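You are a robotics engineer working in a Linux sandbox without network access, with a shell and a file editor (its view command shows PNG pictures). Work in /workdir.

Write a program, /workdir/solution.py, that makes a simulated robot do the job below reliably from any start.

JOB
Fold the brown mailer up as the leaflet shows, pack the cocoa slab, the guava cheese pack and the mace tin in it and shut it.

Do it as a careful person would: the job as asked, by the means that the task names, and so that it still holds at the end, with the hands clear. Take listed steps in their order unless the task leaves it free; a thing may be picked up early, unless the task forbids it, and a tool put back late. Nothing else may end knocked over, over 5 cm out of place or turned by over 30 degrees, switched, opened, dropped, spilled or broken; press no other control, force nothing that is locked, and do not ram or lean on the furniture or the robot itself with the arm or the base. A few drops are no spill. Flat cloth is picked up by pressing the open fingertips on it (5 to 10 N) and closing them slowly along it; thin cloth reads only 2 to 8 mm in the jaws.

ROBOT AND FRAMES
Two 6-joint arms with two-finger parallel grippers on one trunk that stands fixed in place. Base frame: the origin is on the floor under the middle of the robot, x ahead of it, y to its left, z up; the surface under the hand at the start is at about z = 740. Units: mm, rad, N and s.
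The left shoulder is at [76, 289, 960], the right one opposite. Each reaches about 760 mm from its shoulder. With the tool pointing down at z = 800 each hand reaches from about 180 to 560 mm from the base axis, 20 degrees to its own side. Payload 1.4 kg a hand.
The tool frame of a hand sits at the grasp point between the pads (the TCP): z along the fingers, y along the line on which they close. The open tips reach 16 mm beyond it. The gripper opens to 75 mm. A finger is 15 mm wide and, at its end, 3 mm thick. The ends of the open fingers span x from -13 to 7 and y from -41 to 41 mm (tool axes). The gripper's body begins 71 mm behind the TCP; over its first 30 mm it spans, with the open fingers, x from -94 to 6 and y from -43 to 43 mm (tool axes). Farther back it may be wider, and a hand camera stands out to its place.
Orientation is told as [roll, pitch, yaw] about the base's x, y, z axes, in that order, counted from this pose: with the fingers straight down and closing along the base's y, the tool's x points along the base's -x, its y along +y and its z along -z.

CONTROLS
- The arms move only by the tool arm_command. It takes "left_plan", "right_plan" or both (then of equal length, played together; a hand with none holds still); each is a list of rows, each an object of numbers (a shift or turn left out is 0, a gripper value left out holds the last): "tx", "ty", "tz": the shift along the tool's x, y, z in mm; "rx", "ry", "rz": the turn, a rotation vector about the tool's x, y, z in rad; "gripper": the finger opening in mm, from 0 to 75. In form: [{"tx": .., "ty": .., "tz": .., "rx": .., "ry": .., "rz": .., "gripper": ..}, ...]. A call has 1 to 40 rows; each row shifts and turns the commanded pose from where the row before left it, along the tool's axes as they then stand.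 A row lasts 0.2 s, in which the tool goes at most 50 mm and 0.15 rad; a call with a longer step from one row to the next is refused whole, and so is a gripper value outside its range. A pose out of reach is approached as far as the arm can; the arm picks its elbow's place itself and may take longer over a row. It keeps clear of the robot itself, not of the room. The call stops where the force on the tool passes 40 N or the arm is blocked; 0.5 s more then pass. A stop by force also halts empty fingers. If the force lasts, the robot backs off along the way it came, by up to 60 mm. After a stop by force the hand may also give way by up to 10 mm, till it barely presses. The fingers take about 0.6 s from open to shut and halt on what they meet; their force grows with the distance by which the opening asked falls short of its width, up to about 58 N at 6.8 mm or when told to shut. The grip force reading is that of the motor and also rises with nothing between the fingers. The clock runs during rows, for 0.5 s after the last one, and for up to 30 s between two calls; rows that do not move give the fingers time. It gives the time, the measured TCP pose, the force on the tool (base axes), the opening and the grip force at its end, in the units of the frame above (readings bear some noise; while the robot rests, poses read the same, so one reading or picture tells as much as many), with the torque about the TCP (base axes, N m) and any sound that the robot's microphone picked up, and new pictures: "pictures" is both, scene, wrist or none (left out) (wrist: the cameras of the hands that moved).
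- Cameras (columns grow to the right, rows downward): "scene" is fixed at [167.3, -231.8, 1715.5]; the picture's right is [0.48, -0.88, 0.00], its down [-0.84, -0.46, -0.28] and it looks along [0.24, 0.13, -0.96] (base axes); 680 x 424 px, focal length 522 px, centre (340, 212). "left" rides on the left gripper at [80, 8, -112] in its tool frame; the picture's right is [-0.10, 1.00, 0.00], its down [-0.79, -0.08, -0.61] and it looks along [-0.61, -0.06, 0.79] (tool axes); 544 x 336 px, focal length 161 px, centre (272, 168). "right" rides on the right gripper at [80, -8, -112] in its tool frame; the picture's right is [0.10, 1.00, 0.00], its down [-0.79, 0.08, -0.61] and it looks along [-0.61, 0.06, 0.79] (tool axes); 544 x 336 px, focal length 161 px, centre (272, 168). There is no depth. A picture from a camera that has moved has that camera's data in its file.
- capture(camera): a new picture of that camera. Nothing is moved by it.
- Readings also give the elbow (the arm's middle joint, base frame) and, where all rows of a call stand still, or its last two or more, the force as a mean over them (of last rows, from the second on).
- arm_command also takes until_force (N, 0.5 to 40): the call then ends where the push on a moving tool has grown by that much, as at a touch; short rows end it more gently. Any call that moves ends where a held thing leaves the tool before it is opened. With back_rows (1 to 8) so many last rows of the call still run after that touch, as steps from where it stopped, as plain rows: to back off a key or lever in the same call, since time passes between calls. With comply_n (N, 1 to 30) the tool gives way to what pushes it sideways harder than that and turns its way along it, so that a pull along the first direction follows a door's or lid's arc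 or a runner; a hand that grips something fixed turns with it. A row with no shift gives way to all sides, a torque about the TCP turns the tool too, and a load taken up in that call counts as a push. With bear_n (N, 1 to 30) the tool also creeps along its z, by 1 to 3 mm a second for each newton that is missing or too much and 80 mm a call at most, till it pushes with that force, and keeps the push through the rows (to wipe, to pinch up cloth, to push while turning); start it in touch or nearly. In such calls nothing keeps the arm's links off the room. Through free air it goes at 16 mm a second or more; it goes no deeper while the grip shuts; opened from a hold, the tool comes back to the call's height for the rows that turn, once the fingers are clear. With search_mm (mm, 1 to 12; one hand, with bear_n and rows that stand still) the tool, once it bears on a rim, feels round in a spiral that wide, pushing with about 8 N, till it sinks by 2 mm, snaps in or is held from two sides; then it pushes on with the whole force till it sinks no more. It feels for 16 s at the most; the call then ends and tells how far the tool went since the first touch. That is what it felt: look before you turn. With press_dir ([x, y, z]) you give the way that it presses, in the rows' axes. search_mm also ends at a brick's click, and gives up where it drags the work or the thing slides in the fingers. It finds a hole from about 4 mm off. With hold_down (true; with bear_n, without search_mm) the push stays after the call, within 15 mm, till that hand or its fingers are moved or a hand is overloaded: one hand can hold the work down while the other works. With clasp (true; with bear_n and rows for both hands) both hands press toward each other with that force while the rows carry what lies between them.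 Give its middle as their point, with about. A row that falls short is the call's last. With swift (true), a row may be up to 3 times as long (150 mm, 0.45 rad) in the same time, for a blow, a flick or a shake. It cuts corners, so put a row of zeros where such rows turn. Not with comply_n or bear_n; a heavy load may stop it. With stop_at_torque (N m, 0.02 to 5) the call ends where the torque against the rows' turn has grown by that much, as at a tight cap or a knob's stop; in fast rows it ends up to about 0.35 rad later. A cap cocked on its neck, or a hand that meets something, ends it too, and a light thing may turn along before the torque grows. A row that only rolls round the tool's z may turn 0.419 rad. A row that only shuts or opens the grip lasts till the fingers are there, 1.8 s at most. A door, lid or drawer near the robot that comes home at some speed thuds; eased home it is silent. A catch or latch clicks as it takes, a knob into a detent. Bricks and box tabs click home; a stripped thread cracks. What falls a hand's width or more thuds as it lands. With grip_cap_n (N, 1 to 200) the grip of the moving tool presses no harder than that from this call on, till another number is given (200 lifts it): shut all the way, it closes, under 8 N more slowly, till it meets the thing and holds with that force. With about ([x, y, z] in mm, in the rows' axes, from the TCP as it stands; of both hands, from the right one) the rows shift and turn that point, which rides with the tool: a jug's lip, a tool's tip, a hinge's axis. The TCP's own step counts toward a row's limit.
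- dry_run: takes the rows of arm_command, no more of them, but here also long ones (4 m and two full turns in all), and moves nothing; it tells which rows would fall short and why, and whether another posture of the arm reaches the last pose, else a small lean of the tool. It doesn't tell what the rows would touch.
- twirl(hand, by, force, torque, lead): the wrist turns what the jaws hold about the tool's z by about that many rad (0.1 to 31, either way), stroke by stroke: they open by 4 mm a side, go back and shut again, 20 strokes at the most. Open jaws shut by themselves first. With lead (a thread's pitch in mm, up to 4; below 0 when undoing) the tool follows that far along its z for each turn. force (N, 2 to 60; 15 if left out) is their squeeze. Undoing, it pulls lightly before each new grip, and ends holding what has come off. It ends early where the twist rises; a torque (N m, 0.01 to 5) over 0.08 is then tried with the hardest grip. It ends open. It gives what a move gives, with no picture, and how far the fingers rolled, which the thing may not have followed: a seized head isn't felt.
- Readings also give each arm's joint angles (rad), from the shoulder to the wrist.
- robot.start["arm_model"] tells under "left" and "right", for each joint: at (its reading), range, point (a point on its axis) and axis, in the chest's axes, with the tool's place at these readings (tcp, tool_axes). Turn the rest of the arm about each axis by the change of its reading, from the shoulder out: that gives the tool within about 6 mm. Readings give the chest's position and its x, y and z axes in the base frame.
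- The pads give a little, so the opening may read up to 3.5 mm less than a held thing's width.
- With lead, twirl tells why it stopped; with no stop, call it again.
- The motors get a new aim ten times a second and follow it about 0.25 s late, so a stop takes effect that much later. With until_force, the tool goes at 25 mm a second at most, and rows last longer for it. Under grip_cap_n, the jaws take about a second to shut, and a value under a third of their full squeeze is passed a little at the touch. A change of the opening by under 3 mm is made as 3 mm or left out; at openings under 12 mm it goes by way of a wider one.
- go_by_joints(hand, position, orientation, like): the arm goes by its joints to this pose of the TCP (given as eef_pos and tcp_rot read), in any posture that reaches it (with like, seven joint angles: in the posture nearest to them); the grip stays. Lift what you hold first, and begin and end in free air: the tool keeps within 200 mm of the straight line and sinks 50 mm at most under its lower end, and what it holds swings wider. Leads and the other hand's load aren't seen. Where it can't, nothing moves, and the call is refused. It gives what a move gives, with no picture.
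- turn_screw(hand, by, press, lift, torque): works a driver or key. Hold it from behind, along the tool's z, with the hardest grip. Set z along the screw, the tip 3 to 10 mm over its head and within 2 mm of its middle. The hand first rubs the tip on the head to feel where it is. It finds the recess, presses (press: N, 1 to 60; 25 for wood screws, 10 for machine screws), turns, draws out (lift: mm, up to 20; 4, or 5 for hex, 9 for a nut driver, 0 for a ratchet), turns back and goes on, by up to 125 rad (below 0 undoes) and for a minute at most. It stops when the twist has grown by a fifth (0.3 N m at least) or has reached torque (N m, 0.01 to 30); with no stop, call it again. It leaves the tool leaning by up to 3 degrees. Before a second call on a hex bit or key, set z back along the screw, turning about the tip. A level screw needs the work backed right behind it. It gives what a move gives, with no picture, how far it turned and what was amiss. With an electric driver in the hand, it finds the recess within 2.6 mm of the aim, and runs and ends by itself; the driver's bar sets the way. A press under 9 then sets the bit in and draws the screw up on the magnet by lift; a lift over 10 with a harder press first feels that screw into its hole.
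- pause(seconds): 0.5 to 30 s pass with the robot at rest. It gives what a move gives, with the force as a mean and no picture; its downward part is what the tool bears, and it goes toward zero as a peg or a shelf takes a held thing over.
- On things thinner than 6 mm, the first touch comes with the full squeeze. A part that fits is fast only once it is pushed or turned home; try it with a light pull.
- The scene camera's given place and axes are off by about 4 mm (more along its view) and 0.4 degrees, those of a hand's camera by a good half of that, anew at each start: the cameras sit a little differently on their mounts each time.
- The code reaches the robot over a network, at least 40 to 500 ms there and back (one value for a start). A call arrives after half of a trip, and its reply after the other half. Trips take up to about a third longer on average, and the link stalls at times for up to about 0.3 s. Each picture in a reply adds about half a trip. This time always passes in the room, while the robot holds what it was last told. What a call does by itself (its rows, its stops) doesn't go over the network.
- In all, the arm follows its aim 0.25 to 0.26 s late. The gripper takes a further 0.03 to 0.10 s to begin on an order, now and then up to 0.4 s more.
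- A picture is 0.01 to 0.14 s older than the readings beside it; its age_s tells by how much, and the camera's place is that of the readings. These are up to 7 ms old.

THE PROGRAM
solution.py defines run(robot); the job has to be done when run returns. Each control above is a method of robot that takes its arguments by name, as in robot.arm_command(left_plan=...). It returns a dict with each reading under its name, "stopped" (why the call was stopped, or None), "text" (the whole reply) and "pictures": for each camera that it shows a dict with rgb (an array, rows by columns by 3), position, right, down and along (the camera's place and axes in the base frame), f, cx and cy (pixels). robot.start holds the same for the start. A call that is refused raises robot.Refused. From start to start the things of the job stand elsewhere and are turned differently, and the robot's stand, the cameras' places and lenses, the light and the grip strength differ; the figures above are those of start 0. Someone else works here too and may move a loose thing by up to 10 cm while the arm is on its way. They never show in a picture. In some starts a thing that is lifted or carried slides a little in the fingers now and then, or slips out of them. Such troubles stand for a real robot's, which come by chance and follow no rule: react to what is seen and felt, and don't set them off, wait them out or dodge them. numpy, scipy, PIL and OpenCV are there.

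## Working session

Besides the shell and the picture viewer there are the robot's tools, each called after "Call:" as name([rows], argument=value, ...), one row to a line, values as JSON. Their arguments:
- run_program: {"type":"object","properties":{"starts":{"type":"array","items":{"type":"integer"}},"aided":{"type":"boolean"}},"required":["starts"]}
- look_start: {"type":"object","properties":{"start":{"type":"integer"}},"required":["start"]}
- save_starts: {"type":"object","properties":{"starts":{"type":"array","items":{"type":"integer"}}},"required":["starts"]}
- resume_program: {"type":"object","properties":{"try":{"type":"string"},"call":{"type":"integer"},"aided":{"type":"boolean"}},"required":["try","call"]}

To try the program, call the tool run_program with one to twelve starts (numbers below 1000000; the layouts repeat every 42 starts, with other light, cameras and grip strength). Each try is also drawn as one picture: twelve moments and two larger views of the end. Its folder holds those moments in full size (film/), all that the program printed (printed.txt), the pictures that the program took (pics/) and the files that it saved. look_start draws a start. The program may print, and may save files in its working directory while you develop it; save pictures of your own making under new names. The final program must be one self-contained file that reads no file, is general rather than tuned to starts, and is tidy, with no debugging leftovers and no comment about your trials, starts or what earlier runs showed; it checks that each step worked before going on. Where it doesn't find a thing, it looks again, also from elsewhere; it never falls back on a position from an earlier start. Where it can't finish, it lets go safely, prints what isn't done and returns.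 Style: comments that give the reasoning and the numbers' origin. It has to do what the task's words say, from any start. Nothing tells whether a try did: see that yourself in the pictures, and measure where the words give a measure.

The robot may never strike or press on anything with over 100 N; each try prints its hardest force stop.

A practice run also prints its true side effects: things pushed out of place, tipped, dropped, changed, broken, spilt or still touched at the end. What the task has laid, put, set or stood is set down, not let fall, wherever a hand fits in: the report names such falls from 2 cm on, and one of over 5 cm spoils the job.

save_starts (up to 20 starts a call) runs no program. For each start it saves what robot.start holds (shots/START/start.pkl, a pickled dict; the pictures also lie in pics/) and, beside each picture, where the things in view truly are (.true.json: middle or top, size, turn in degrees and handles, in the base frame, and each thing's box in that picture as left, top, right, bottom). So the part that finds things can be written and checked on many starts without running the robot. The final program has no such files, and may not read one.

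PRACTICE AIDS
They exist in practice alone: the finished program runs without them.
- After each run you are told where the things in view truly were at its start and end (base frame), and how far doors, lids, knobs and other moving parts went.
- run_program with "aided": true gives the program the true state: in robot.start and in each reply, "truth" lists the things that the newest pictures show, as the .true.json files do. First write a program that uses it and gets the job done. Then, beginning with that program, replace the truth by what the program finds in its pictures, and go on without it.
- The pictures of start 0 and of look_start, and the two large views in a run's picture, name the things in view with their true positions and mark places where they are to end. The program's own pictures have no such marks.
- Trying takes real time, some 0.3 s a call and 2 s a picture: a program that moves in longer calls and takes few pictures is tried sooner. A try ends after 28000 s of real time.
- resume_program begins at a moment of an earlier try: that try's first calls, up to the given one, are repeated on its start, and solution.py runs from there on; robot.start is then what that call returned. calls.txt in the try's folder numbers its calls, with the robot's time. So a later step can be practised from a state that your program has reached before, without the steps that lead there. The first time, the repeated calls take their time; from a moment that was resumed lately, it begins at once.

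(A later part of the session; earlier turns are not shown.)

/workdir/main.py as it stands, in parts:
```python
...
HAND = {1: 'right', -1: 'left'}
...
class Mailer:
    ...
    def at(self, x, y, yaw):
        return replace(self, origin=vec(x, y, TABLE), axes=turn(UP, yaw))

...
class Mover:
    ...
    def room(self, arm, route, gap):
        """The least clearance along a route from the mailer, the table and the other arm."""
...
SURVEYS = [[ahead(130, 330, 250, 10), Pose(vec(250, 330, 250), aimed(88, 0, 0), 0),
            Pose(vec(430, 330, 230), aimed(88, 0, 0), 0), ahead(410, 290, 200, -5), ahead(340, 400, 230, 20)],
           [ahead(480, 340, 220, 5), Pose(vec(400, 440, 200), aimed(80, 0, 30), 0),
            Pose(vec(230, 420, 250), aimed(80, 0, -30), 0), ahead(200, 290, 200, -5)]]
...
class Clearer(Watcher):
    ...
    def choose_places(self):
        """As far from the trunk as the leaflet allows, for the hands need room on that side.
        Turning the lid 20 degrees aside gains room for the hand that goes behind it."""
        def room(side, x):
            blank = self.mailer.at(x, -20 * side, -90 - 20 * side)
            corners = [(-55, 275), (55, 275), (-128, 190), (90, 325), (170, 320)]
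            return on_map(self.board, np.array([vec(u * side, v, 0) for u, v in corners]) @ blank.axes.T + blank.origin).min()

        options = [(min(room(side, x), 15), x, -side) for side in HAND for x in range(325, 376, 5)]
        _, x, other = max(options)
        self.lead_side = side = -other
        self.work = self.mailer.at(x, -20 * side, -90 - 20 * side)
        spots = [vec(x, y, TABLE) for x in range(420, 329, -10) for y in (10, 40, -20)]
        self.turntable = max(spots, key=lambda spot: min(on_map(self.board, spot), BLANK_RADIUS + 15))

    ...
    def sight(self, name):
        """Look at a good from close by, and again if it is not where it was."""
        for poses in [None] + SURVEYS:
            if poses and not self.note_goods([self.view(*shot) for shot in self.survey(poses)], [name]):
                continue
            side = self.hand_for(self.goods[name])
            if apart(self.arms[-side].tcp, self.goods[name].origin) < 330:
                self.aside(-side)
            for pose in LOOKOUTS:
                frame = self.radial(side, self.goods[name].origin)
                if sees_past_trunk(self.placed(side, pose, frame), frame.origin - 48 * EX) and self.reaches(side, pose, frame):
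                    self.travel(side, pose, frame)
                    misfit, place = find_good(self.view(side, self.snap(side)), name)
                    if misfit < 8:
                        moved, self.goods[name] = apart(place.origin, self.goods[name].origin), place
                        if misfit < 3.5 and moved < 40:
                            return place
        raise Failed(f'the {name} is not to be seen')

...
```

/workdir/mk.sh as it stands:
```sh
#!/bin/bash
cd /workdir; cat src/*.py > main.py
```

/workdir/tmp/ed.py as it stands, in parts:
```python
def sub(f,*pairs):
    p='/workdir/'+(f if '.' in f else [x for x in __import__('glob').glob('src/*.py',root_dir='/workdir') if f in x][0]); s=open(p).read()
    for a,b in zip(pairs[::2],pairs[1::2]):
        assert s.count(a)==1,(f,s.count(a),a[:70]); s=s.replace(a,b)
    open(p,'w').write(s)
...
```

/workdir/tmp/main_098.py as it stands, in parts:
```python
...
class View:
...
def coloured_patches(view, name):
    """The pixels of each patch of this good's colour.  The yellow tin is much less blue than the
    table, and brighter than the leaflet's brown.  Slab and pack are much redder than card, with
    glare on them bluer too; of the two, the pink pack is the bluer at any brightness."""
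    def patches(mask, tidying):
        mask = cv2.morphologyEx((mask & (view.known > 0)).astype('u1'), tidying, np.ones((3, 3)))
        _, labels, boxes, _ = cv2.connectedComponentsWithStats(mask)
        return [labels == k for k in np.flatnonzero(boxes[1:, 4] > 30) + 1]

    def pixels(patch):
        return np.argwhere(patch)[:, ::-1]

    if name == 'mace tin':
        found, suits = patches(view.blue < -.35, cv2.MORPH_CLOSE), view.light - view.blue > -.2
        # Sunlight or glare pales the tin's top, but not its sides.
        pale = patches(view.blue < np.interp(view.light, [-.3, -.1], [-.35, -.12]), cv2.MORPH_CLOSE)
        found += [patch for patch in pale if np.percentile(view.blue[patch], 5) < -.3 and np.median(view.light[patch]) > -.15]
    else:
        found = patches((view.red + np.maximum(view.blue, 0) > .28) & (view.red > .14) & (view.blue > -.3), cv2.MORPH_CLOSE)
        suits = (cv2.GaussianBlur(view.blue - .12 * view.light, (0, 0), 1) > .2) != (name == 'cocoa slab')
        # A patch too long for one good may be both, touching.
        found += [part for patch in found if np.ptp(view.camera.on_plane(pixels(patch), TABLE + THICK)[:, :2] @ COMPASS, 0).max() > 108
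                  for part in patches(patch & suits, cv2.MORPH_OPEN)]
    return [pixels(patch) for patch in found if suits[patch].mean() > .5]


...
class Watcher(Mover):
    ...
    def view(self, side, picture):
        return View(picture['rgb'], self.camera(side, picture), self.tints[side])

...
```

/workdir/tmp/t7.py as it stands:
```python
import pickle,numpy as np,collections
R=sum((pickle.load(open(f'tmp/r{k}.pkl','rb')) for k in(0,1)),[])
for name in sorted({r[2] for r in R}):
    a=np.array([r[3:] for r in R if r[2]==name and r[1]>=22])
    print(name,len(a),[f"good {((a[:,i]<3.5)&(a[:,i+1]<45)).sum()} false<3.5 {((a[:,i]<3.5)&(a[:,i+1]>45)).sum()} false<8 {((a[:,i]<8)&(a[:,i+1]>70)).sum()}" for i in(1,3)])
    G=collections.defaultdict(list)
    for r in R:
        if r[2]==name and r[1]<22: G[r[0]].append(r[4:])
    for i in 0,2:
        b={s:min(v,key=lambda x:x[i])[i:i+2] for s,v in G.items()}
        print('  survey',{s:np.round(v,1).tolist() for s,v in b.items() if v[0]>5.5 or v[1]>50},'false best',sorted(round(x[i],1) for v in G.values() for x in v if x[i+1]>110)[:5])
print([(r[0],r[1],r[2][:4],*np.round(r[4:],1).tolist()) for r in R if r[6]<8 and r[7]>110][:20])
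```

```bash
cd /workdir && cat tmp/ed.py; nproc; python3 tmp/t10.py 098_start204 442 gu 444 465
```

```text
def sub(f,*pairs):
    p='/workdir/'+(f if '.' in f else [x for x in __import__('glob').glob('src/*.py',root_dir='/workdir') if f in x][0]); s=open(p).read()
    for a,b in zip(pairs[::2],pairs[1::2]):
        assert s.count(a)==1,(f,s.count(a),a[:70]); s=s.replace(a,b)
    open(p,'w').write(s)
def cut(f,a,b,new):
    p='/workdir/'+(f if '.' in f else [x for x in __import__('glob').glob('src/*.py',root_dir='/workdir') if f in x][0]); s=open(p).read()
    assert s.count(a)==1,(f,s.count(a),a); i=s.index(a); j=s.index(b,i+1) if b else len(s); open(p,'w').write(s[:i]+new+s[j:])
2
444 3.7 [455. 360. 740.]
447 3.5 [457. 360. 740.]
449 3.9 [457. 356. 740.]
451 7.1 [444. 358. 740.]
453 3.8 [457. 357. 740.]
455 4.4 [456. 359. 740.]
458 6.0 [459. 355. 740.]
461 6.7 [455. 366. 740.]
463 4.8 [458. 356. 740.]
465 6.5 [454. 366. 740.]
```

View /workdir/tmp/o.png

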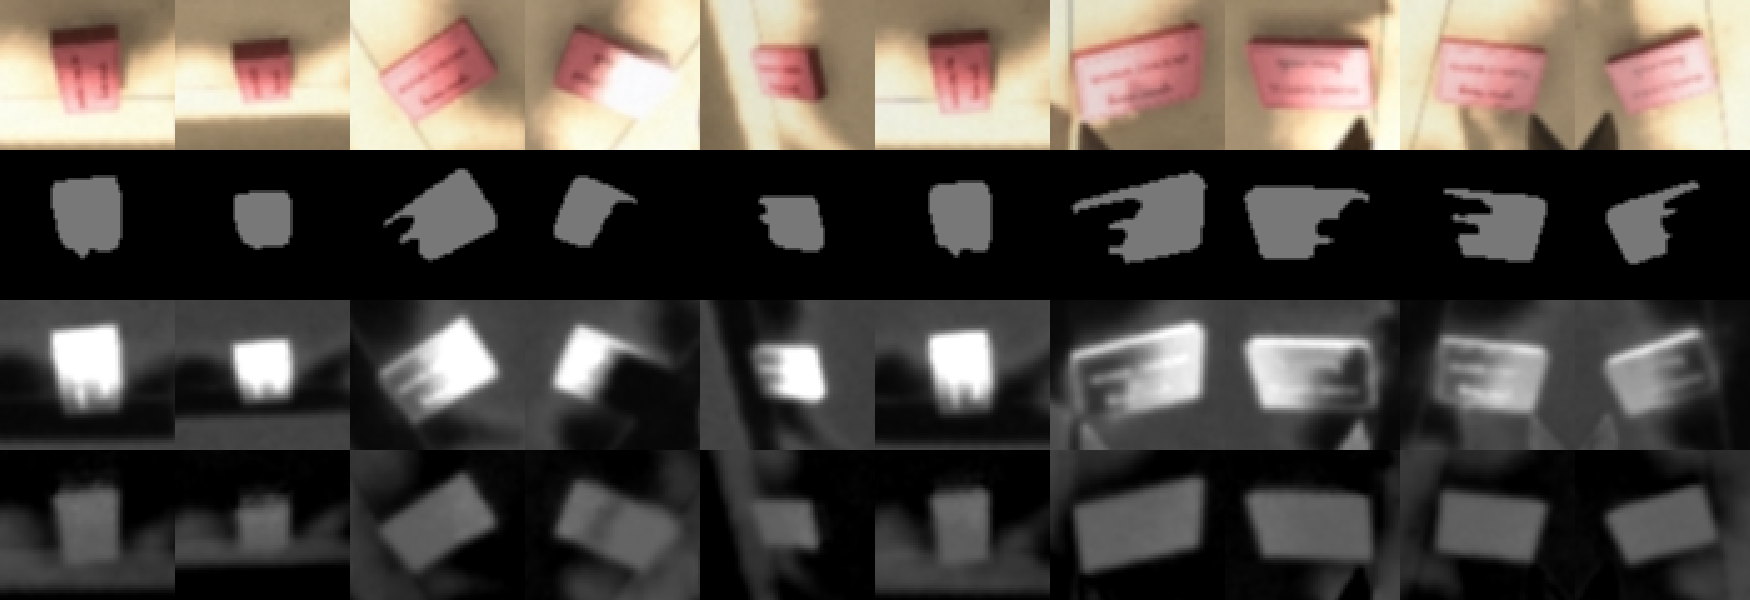

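```bash
cd /workdir && cp tmp/main_098.py tmp/old.py && cat > tmp/e99.py <<'EOF'
from ed import *
sub('35_', """        found = patches((view.red + np.maximum(view.blue, 0) > .28) & (view.red > .14) & (view.blue > -.3), cv2.MORPH_CLOSE)
        suits = (cv2.GaussianBlur(view.blue - .12 * view.light, (0, 0), 1) > .2) != (name == 'cocoa slab')
""", """        reddish = (view.red + np.maximum(view.blue, 0) > .28) & (view.red > .14) & (view.blue > -.3)
        found = patches(reddish, cv2.MORPH_CLOSE)
        suits = (cv2.GaussianBlur(view.blue - .12 * view.light, (0, 0), 1) > .2) != (name == 'cocoa slab')
        # In sunlight the pack's red is burnt out, but it still has less green than any table.
        pink = (view.rgb[..., 0] > 240) & (view.rgb @ (1, -2, 1) > 12)
        found += [patch for patch in patches(reddish | pink, cv2.MORPH_CLOSE) if .2 < reddish[patch].mean() < .95]
""")
EOF
cd tmp && python3 e99.py && cd .. && ./mk.sh && python3 tmp/t10.py 098_start204 442 gu 444 465
```

```text
444 2.0 [460. 361. 740.]
447 2.5 [462. 360. 740.]
449 2.0 [460. 358. 740.]
451 6.8 [445. 357. 740.]
453 3.8 [457. 357. 740.]
455 3.7 [458. 359. 740.]
458 6.0 [459. 355. 740.]
461 1.8 [461. 361. 740.]
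463 2.9 [459. 357. 740.]
465 6.5 [454. 366. 740.]
```

View /workdir/tmp/o.png

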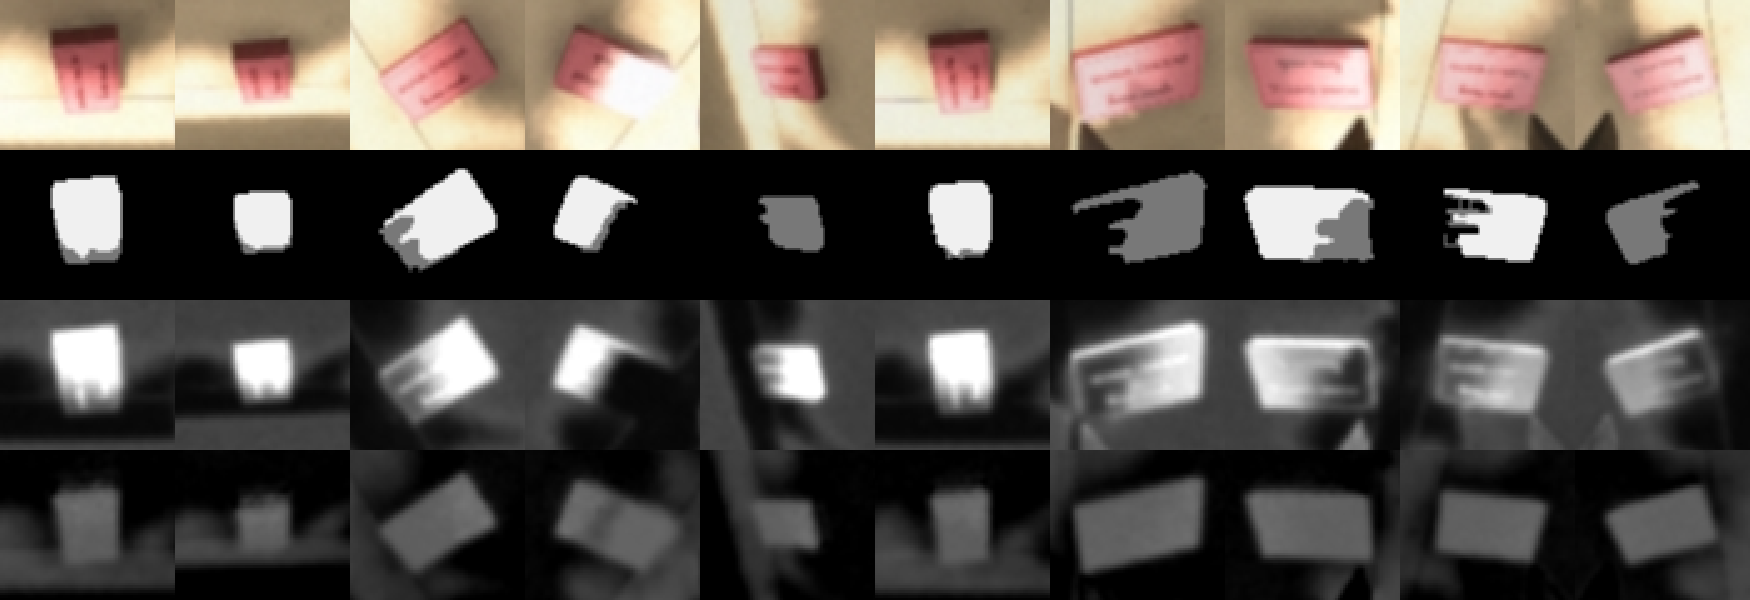

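```bash
cd /workdir && cat > tmp/e99.py <<'EOF'
from ed import *
sub('35_', "view.rgb[..., 0] > 240) & (view.rgb @", "view.rgb[..., 0] > 200) & (view.rgb @",
 "# In sunlight the pack's red is burnt out, but it still has less green than any table.", "# Sunlight or glare pales the pack's top, but it still has less green than the table.")
EOF
cd tmp && python3 e99.py && cd .. && ./mk.sh && python3 tmp/t10.py 098_start204 442 gu 444 465 && (OMP_NUM_THREADS=1 timeout 560 python3 tmp/t6.py 0 & OMP_NUM_THREADS=1 timeout 560 python3 tmp/t6.py 1; wait) && python3 tmp/t7.py
```

```text
444 2.2 [460. 361. 740.]
447 2.7 [462. 360. 740.]
449 1.9 [461. 358. 740.]
451 6.1 [454. 363. 740.]
453 2.5 [461. 358. 740.]
455 2.5 [461. 359. 740.]
458 6.0 [459. 355. 740.]
461 1.6 [461. 362. 740.]
463 4.8 [458. 356. 740.]
465 6.5 [454. 366. 740.]
cocoa slab 1183 ['good 238 false<3.5 0 false<8 7', 'good 239 false<3.5 0 false<8 7']
  survey {} false best [np.float64(5.2), np.float64(7.2), np.float64(7.8), np.float64(8.1), np.float64(10.1)]
  survey {} false best [np.float64(8.2), np.float64(9.8), np.float64(10.3), np.float64(10.3), np.float64(10.8)]
guava cheese pack 1168 ['good 294 false<3.5 0 false<8 1', 'good 294 false<3.5 0 false<8 1']
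  survey {} false best [np.float64(4.5), np.float64(4.9), np.float64(5.1), np.float64(8.4), np.float64(8.7)]
  survey {} false best [np.float64(4.5), np.float64(4.9), np.float64(5.1), np.float64(8.4), inf]
mace tin 1119 ['good 178 false<3.5 0 false<8 0', 'good 177 false<3.5 0 false<8 0']
  survey {'48': [11.2, 16.2]} false best [np.float64(20.5), np.float64(29.2), inf, inf, inf]
  survey {'48': [11.3, 15.5]} false best [np.float64(20.3), np.float64(29.3), inf, inf, inf]
[('34', 21, 'guav', 5.1, 113.1, 5.1, 113.1), ('8', 307, 'coco', 6.4, 1061.9, 6.4, 1061.9), ('26', 44, 'coco', 5.3, 949.0, 5.3, 949.0), ('26', 152, 'coco', 5.6, 1019.4, 5.6, 1019.4), ('26', 260, 'coco', 6.3, 1024.5, 6.3, 1024.5), ('190', 248, 'coco', 5.3, 897.2, 5.3, 897.2), ('12', 7, 'guav', 4.9, 112.5, 4.9, 112.5), ('12', 309, 'coco', 6.7, 1043.2, 6.7, 1043.2), ('28', 3, 'guav', 4.5, 124.4, 4.5, 124.4), ('50', 297, 'coco', 7.9, 1052.8, 7.9, 1053.7), ('206', 91, 'guav', 6.5, 863.3, 6.5, 863.3)]
```

```bash
cd /workdir && cat tmp/wx.py; python3 tmp/wx.py 2>&1 | tail -70 | cut -c1-200
```

```text
import sys,re,glob,pickle; sys.path.insert(0,'/workdir')
import numpy as np, main as M, dev
from main import *
rows=[]
for f in sorted(glob.glob('runs/0[89]*/dev.txt')):
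    if int(f[5:8])<83: continue
    T=open(f).read(); ns=re.findall(r'@(\d+) \d+s STEP the front',T)
    if not ns: continue
    c=pickle.load(open(f[:-7]+f'ck{ns[0]}.pkl','rb'))['d']; w=c['work']; side=c['lead_side']
    def room(x,corners):
        b=w.at(x,-20*side,-90-20*side); return on_map(c['board'], np.array([vec(u * side, v, 0) for u, v in corners]) @ b.axes.T + b.origin).min()
    rows.append((w.origin[0],f[5:-8],int(f.split('start')[1][:-8])%42,T.count('front wall would not stand'),len(re.findall('prise_front  CLIP',T)),[int(room(x,[(-55, 275), (55, 275), (-128, 190)])) for x in (335,345,355,365)],[int(room(x,[(90, 325), (170, 320)])) for x in (335,345,355,365)]))
for r in sorted(rows)[:26]: print(*r)
print(len(rows))
325.0 083_start78 36 5 3 [-4, -10, -10, -10] [28, 22, 11, 2]
325.0 098_start204 36 10 7 [-10, -10, -10, -10] [28, 22, 11, 2]
335.0 085_start19 19 3 2 [20, 8, 2, -10] [147, 145, 143, 141]
345.0 083_start2 2 2 1 [32, 20, 14, 2] [120, 119, 117, 114]
355.0 083_start33 33 3 0 [38, 26, 20, 8] [64, 58, 46, 34]
355.0 095_start1052 2 4 0 [38, 26, 20, 8] [137, 136, 133, 131]
355.0 098_start212 2 3 0 [38, 26, 20, 8] [132, 131, 129, 126]
360.0 098_start220 10 4 0 [35, 24, 19, 9] [77, 71, 59, 47]
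365.0 090_start176 8 2 0 [50, 38, 32, 20] [152, 151, 149, 147]
365.0 098_start217 7 2 0 [45, 33, 27, 15] [79, 73, 61, 51]
365.0 098_start218 8 2 0 [47, 35, 29, 19] [152, 151, 149, 147]
370.0 083_start50 8 2 0 [52, 40, 34, 22] [158, 157, 155, 150]
370.0 090_start209 41 3 0 [56, 44, 38, 26] [85, 79, 67, 55]
375.0 083_start15 15 2 0 [170, 158, 152, 140] [176, 170, 158, 146]
375.0 083_start23 23 2 0 [122, 110, 104, 92] [130, 125, 115, 106]
375.0 083_start30 30 4 0 [160, 148, 143, 133] [202, 196, 184, 172]
375.0 083_start45 3 2 0 [196, 184, 178, 166] [268, 263, 255, 247]
375.0 083_start48 6 4 0 [71, 59, 53, 41] [174, 173, 170, 168]
375.0 083_start64 22 3 0 [112, 100, 94, 82] [125, 120, 111, 101]
375.0 083_start70 28 4 0 [74, 62, 56, 44] [100, 95, 87, 78]
375.0 085_start131 5 4 0 [76, 64, 58, 46] [101, 95, 83, 71]
375.0 085_start18 18 2 0 [73, 61, 55, 46] [173, 169, 166, 163]
375.0 085_start20 20 3 0 [98, 86, 80, 68] [74, 68, 56, 44]
375.0 085_start21 21 3 0 [88, 76, 70, 58] [80, 74, 62, 50]
375.0 085_start25 25 2 0 [150, 138, 132, 120] [121, 115, 103, 91]
375.0 085_start26 26 2 0 [59, 47, 41, 29] [54, 49, 40, 33]
54
```

```bash
cd /workdir && cat > tmp/e99.py <<'EOF'
from ed import *
sub('70_', """        for poses in [None] + SURVEYS:
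            if poses and""", """        fair = 3.5
        for poses in [None] + SURVEYS:
            if poses and""",
"""                        if misfit < 3.5 and moved < 40:
                            return place
""", """                        if misfit < fair and moved < 40:
                            return place
                        fair += .5 * (moved < 15)  # poor views will do where several agree
""",
"""        options = [(min(room(side, x), 15), x, -side) for side in HAND for x in range(325, 376, 5)]
        _, x, other = max(options)
        self.lead_side = side = -other
        self.work = self.mailer.at(x, -20 * side, -90 - 20 * side)
""", """        options = [(min(room(side, x), 15), x, -side) for side in HAND for x in range(295, 376, 5)]
        _, x, other = max(options)
        self.lead_side = side = -other
        # Any nearer than 345, the hand that prises the front wall up would meet the trunk.
        self.work = self.mailer.at(max(x, 345), -20 * side, -90 - 20 * side)
""")
EOF
cd tmp && python3 e99.py && cd .. && ./mk.sh && cp main.py tmp/main_099.py && grep -n "astray" -A12 src/60_watch.py | head -60
```

```text
175:    def astray(self, distance=45, angle=14):
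176-        """Whether the mailer lies too far from its work place."""
177-        return apart(self.mailer.origin, self.work.origin) > distance or abs(wrap(self.mailer.yaw - self.work.yaw)) > angle
178-
179-    def approach(self, side, pose, wherever=False):
180-        """Go to a pose near the card and make sure that the mailer still lies where it did."""
181-        for tolerance in 12, 12, 16, 20:
182-            self.look(side, pose)
183:            if self.astray() and not wherever:
184-                raise Mishap('the mailer has been shifted')
185-            if np.linalg.norm(self.arms[side].goal.tcp - self.placed(side, pose).tcp) < tolerance:
186-                return
187-        raise Mishap('the hand does not get to the mailer')
188-
189-    def let_go(self, side):
190-        """Ease off, open the jaws if they hold anything and draw the hand back along its fingers."""
191-        arm = self.arms[side]
192-        arm.holding = None
193-        for _ in range(3):
194-            opened = self.where(side).but(gap=np.interp(arm.gap, [1, 2, 5, 7], [0, 40, 40, 75]))
195-            with suppress(Mishap):
2:Leaflet: 1 blank; 2 front+back wall up; 3 ears in; 4 outer walls up; 5 inner walls rolled over (tabs in slots); 6 wings+tuck flap folded; 7 shut (flap inside front wall).
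```

```bash
cd /workdir && sed -i 's/range(295, 376, 5)/range(325, 376, 5)/' src/70_table.py && ./mk.sh && cat src/10_base.py src/20_model.py && sed -n 90,202p src/30_vision.py
```

```text
"""Fold the die-cut mailer, pack the three goods and shut it.

The two hand cameras do all the seeing: a jointed model of the blank is fitted to their
pictures, which gives its place, the angle of every crease and the errors of the arms.
Card springs back, so each crease is folded well past its mark, looked at and corrected.

Units are mm, N and s; creases and tool attitudes are in degrees.  The mailer's own frame
has its origin on the table under the floor's middle, u to the right, v toward the lid and
z up.  Moves are written for the right hand (side +1) and mirrored for the left (side -1).
"""
import re
from collections import namedtuple
from contextlib import suppress
from dataclasses import dataclass, field, replace
from functools import partial
from operator import attrgetter, itemgetter

import cv2
import numpy as np
from scipy.optimize import least_squares
from scipy.spatial.transform import Rotation

DEG = np.pi / 180
TABLE = 740.0
HAND = {1: 'right', -1: 'left'}


class Failed(Exception):
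    """A step that cannot be completed."""


class Mishap(Exception):
    """A bump, a slip or a missed grip: the attempt is given up, and the step is tried again."""


def vec(*values):
    return np.array(values, float)


EX, EY, UP = np.eye(3)


def unit(v):
    return np.asarray(v, float) / np.linalg.norm(v)


def apart(a, b):
    """The distance between points as seen from above."""
    return np.linalg.norm((a - b)[..., :2], axis=-1)


def cos(degrees):
    return np.cos(degrees * DEG)


def sin(degrees):
    return np.sin(degrees * DEG)


def wrap(degrees):
    return (degrees + 180) % 360 - 180


def skew(v):
    return np.array([[0, -v[2], v[1]], [v[2], 0, -v[0]], [-v[1], v[0], 0]])


def rot(rotvec):
    angle = np.sqrt(np.dot(rotvec, rotvec)) + 1e-12
    k = skew(np.asarray(rotvec) / angle)
    return np.eye(3) + np.sin(angle) * k + (1 - np.cos(angle)) * k @ k


def turn(axis, degrees):
    return rot(np.asarray(axis) * degrees * DEG)


def log_rot(matrix):
    return Rotation.from_matrix(matrix).as_rotvec()


def nearest_rotation(matrix):
    u, _, v = np.linalg.svd(matrix)
    return u @ v


# ---------------------------------------------------------------- the mailer

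# The die-cut's outline, measured from pictures of the flat blank.  Panels of the right half
# end in '+', those of the left in '-'.  A crease's angle is 0 when flat and 90 when home.
CARD = 2.8
FLOOR_U, FLOOR_V = 83.3, 51.5       # half sizes of the floor
WALL, LID, FLAP = 65.0, 99.5, 58.7  # from each panel's crease to its far edge
EAR_U, WING_U = 79.8, 72.0          # creases of the ears and of the lid's wings
BLANK_RADIUS = 237.0
RIM = WALL + CARD / 2               # height of the box


def die_cut():
    """name: (parent, point on the crease, its axis, outline anticlockwise)"""
    def flip(points):
        return [(-u, v) for u, v in points][::-1]

    def both(points):
        return points + flip(points)

    panels = {
        'floor': (None, (0, 0), (1, 0), both([(83.3, -51.5), (83.3, 51.5)])),
        'front': ('floor', (0, -51.5), (-1, 0),
                  both([(.1, -106.5), (7.5, -109.5), (11, -117.5), (79.8, -117.5), (79.8, -51.5)])),
        'back': ('floor', (0, 51.5), (1, 0), both([(79.8, 51.5), (79.8, 116.5)])),
        'lid': ('back', (0, 116.5), (1, 0), both([(72, 116.5), (72, 216)])),
        'flap': ('lid', (0, 216), (1, 0), both([(68.5, 216), (68.5, 256), (63.5, 268), (53, 274.7)])),
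    }
    ear = [(79.8, 55), (127.7, 55.5), (127.7, 99.5), (100, 114), (79.8, 114.5)]
    half = [
        ('front ear', 'front', 79.8, [(u, -v) for u, v in ear][::-1]),
        ('back ear', 'back', 79.8, ear),
        ('outer', 'floor', 83.3, [(83.3, -53), (148.3, -53), (148.3, 53), (83.3, 53)]),
        ('top', 'outer', 148.3, [(148.3, -49), (155, -49), (155, 49), (148.3, 49)]),
        ('inner', 'top', 155, [(155, -49), (219, -45), (219, 45), (155, 49)]),
        ('wing', 'lid', 72, [(72, 118), (90, 124), (105, 134), (118, 147), (128, 160),
                             (128, 190.3), (72, 207.5)]),
    ]
    for side, mark in (1, '+'), (-1, '-'):
        for name, parent, u, outline in half:
            panels[name + mark] = (parent if parent in panels else parent + mark, (u * side, 0),
                                   (0, -side), outline if side > 0 else flip(outline))
    return panels


def sided(name, side):
    return name + ('+' if side > 0 else '-')


def panel_map():
    """The number of the panel at each mm of the flat blank, -1 beside it."""
    grid = np.full((512, 512), -1, np.int16)
    for k, (*_, outline) in enumerate(PANELS.values()):
        cv2.fillPoly(grid, [np.rint((np.array(outline) + MAP_ORIGIN) * 8).astype(int)], k, shift=3)
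    return grid


def rim_samples():
    """Points every 6 mm along all panels' edges, their outward normals and their panels."""
    found = []
    for k, (*_, outline) in enumerate(PANELS.values()):
        for a, b in zip(np.array(outline), np.roll(outline, -1, 0)):
            length = np.linalg.norm(b - a)
            along = (b - a) / length
            found += [(*(a + along * t), 0, along[1], -along[0], 0, k)
                      for t in np.linspace(3, length - 3, int(length // 6)) if length > 9]
    found = np.array(found)
    return found[:, :3], found[:, 3:6], found[:, 6].astype(int)


def carried_by(name):
    """The panels that move when this crease does."""
    return [name] + [n for child, p in PANELS.items() if p[0] == name for n in carried_by(child)]


PANELS = die_cut()
NAMES = list(PANELS)
MAP_ORIGIN = vec(256, 176)
PANEL_MAP = panel_map()
RIM_POINT, RIM_NORMAL, RIM_PANEL = rim_samples()
CARRIES = {name: np.isin(NAMES, carried_by(name)) for name in NAMES}


@dataclass(frozen=True)
class Mailer:
    """The mailer's frame in the base frame, and its creases."""
    origin: np.ndarray
    axes: np.ndarray
    angles: dict = field(default_factory=lambda: dict.fromkeys(NAMES, 0.0))

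    @property
    def yaw(self):
        return np.arctan2(self.axes[1, 0], self.axes[0, 0]) / DEG

    @property
    def middle(self):
        """The middle of the flat blank, which lies within BLANK_RADIUS of it."""
        return self.origin + self.axes[:, 1] * 45

    def at(self, x, y, yaw):
        return replace(self, origin=vec(x, y, TABLE), axes=turn(UP, yaw))

    def level(self):
        return self.at(*self.origin[:2], self.yaw)

    def folded(self, angles):
        return replace(self, angles={**self.angles, **angles})

    def frames(self):
        """Rotation and shift of each panel from the flat drawing to the base frame."""
        found = {'floor': (self.axes, self.origin + self.axes[:, 2] * CARD / 2)}
        for name in NAMES[1:]:
            parent, point, axis, _ = PANELS[name]
            fold, point = turn(vec(*axis, 0), self.angles[name]), vec(*point, 0)
            axes, shift = found[parent]
            found[name] = axes @ fold, shift + axes @ (point - fold @ point)
        return tuple(np.array(part) for part in zip(*found.values()))


def cast(frames, eye, rays):
    """The first panel that each ray meets (-1: none), and after how many ray lengths."""
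    axes, shifts = frames
    start = np.einsum('ki,kij->kj', eye - shifts, axes)[:, None]
    along = rays @ axes
    reach = -start[..., 2] / (along[..., 2] + 1e-9)
    cell = np.clip(start[..., :2] + along[..., :2] * reach[..., None] + MAP_ORIGIN + .5, 0, 511).astype(int)
    hit = (PANEL_MAP[cell[..., 1], cell[..., 0]] == np.arange(len(axes))[:, None]) & (reach > 0)
    reach = np.where(hit, reach, np.inf)
    return np.where(hit.any(0), reach.argmin(0), -1), reach.min(0)


def panel_distances():
    """For each panel, the distance from it of each mm of the flat drawing."""
    return np.array([cv2.distanceTransform((PANEL_MAP != k).astype('u1'), cv2.DIST_L2, 3) for k in range(len(NAMES))])


PANEL_DISTANCES = panel_distances()


def card_distance(frames, points):
    local = (points - frames[1][:, None]) @ frames[0]
    spot = local[..., :2] + MAP_ORIGIN
    cell = np.rint(np.clip(spot, 0, 511)).astype(int)
    aside = PANEL_DISTANCES[np.arange(len(NAMES))[:, None], cell[..., 1], cell[..., 0]]
    aside = aside + np.linalg.norm(spot - cell, axis=-1)
    return np.hypot(aside, local[..., 2]).min(0) - CARD / 2


    offsets = np.arange(-reach - 4, reach + 5)[:, None]
    line = edges.pixel[:, None] + offsets * edges.normal[:, None]
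    aside = (edges.normal[:, ::-1] * (1, -1))[:, None]
    profile = sum(sample(view.layers, line + k * aside) for k in (-1.2, 0, 1.2)) / 3
    windows = np.lib.stride_tricks.sliding_window_view(profile, 9, axis=1)
    step = windows[:, :, :2] @ vec(0, -.15, -.3, -.55, 0, .55, .3, .15, 0)
    contrast = np.hypot(step[..., 0], 2.5 * step[..., 1])
    inside, outside = windows[:, :, 2, :3].mean(-1), windows[:, :, 2, 6:].mean(-1)
    known = windows[:, :, 3, 1:8].min(-1) > .5
    gate = np.where(edges.outline[:, None], np.clip(1.3 * (inside - outside), 0, 1), .8 * inside * outside)
    return known * gate * contrast / (contrast + .25), known, inside * outside


def agreement(view, mailer, use):
    """Above zero where the picture bears these panels out, below where it denies them."""
    edges = visible_edges(mailer, view.camera, use)
    if not len(edges.panel):
        return 0.0
    evidence, known, all_card = edge_evidence(view, edges, 2)
    best = (evidence * vec(.6, .9, 1, .9, .6)).max(1)
    expected = np.where(edges.outline, .25, .45 - .3 * all_card[:, 2])
    return float((edges.length * known[:, 2] * (best - expected)).sum())


def slide(view, mailer, use, span, swing, step):
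    """The best place on a grid of shifts and turns: card inside the outline, none outside."""
    camera = view.camera
    edges = visible_edges(mailer, camera, use)
    point, pixel, normal = (part[edges.outline] for part in (edges.point, edges.pixel, edges.normal))
    if len(point) < 10:
        return mailer
    thin = slice(None, None, 1 + len(point) // 120)
    depth = ((point - camera.place) @ camera.axes[:, 2])[thin, None]
    margin = normal[thin] * (.8 * step * camera.focal / depth + 1.5)
    probes = np.array([camera.place + camera.rays(pixel[thin] + k * margin) * depth for k in (-1, 1)])
    grid = np.arange(-span, span + 1, step)
    shifts = np.stack(np.meshgrid(grid, grid, [0]), -1).reshape(-1, 1, 3)
    signed = (2 * view.card - 1) * view.known * (view.red < .45)
    best = -np.inf, None, None
    for angle in np.arange(-swing, swing + .1, step * .45):
        inner, outer = (probes - mailer.origin) @ turn(UP, angle).T + mailer.origin
        score = (sample(signed, camera.project(inner + shifts))
                 - sample(signed, camera.project(outer + shifts))).mean(1)
        score -= .04 * ((shifts[:, 0] / span) ** 2).sum(1) + .04 * (angle / swing) ** 2
        if score.max() > best[0]:
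            best = score.max(), shifts[score.argmax(), 0], angle
    return replace(mailer, origin=mailer.origin + best[1], axes=turn(UP, best[2]) @ mailer.axes)


Fit = namedtuple('Fit', 'mailer information matched share doubt')


def refine(view, mailer, use, loose, slack, reaches):
    """Fit the mailer's pose and creases to the picture's edges by robust least squares.
    loose: the spread allowed to each crease; slack: that of its height (mm) and tilt."""
    camera, names = view.camera, list(loose)
    prior = 1 / np.r_[40, 40, slack[0], slack[1], slack[1], 15, [loose[n] for n in names]] ** 2
    total = np.zeros(len(prior))
    for reach in reaches:
        edges = visible_edges(mailer, camera, use)
        if len(edges.panel) < 12:
            return Fit(mailer, np.diag(prior)[:6, :6], 0, 0, loose)
        evidence, known, _ = edge_evidence(view, edges, reach + 1)
        offsets, rows = np.arange(-reach - 1, reach + 2), np.arange(len(evidence))
        peak = (evidence * np.exp(-.3 * (offsets / reach) ** 2))[:, 1:-1].argmax(1) + 1
        before, best, after = (evidence[rows, peak + k] for k in (-1, 0, 1))
        miss = offsets[peak] + np.clip(.5 * (before - after) / np.minimum(before - 2 * best + after, -1e-6), -1, 1)
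        weight = edges.length * np.clip((best - .15) / .25, 0, 1) * np.where(edges.outline, 1, .4)
        # How each point moves across its edge in the picture, per mm or degree of each unknown.
        axes, shifts = mailer.frames()
        moves = [np.broadcast_to(a, edges.point.shape) for a in np.eye(3)]
        moves += [np.cross(a * DEG, edges.point - mailer.origin) for a in np.eye(3)]
        for name in names:
            k, (_, point, axis, _) = NAMES.index(name), PANELS[name]
            arm = edges.point - shifts[k] - axes[k] @ vec(*point, 0)
            moves.append(np.cross(axes[k] @ vec(*axis, 0) * DEG, arm) * CARRIES[name][edges.panel, None])
        slopes = ((camera.project(edges.point + .1 * np.array(moves)) - edges.pixel) * edges.normal).sum(-1).T / .1
        change = np.zeros(len(prior))
        for spread in np.maximum(.8, .6 * reach * .75 ** np.arange(5)):
            trust = weight / (1 + ((miss - slopes @ change) / (1.5 * spread)) ** 2) ** 2 / spread ** 2
            # Neighbouring points share their errors, so eight of them count as one.
            information = slopes.T @ (slopes * trust[:, None]) / 8 + np.diag(prior)
            change = np.linalg.solve(information, slopes.T @ (trust * miss) / 8 - prior * total)
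        total += change
        mailer = Mailer(mailer.origin + change[:3], rot(change[3:6] * DEG) @ mailer.axes, mailer.angles)
        mailer = mailer.folded({n: mailer.angles[n] + c for n, c in zip(names, change[6:])})
    matched = (edges.length * edges.outline * (best > .2) * (abs(miss - slopes @ change) < 1.5)).sum()
    possible = (edges.length * edges.outline * known[:, reach + 1]).sum()
    doubt = dict(zip(names, np.sqrt(np.diag(np.linalg.inv(information)))[6:]))
    return Fit(mailer, information[:6, :6], matched, matched / max(possible, 1), doubt)


def anywhere(crease, low, high):
    """The shapes that a crease may have after it has been worked."""
    return [{crease: angle} for angle in np.arange(low, high, 1.5 if crease in ('back', 'lid') else 3)]


def track(view, mailer, loose, searches=(), span=24, slack=(2.5, .6)):
    """Find the mailer near where it was.  Each search is a list of shapes, of which the best is taken."""
    def settled(searches):
        return ~np.any([CARRIES[name] for shapes in searches for name in shapes[0]] + [~CARRIES['floor']], 0)

    use = settled(searches)
    if span > 40:
        mailer = slide(view, mailer, use, span, 36, 10)
    mailer = slide(view, mailer, use, 24, 9, 4)
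    mailer = refine(view, mailer, use, {n: s for n, s in loose.items() if use[NAMES.index(n)]}, slack, (8, 5, 3)).mailer
    for k, shapes in enumerate(searches):
        mailer = max(map(mailer.folded, shapes), key=partial(agreement, view, use=settled(searches[k + 1:])))
        loose = {**loose, **dict.fromkeys(shapes[0], 12)}
    return refine(view, mailer, settled([]), loose, slack, (4, 3, 2))
```

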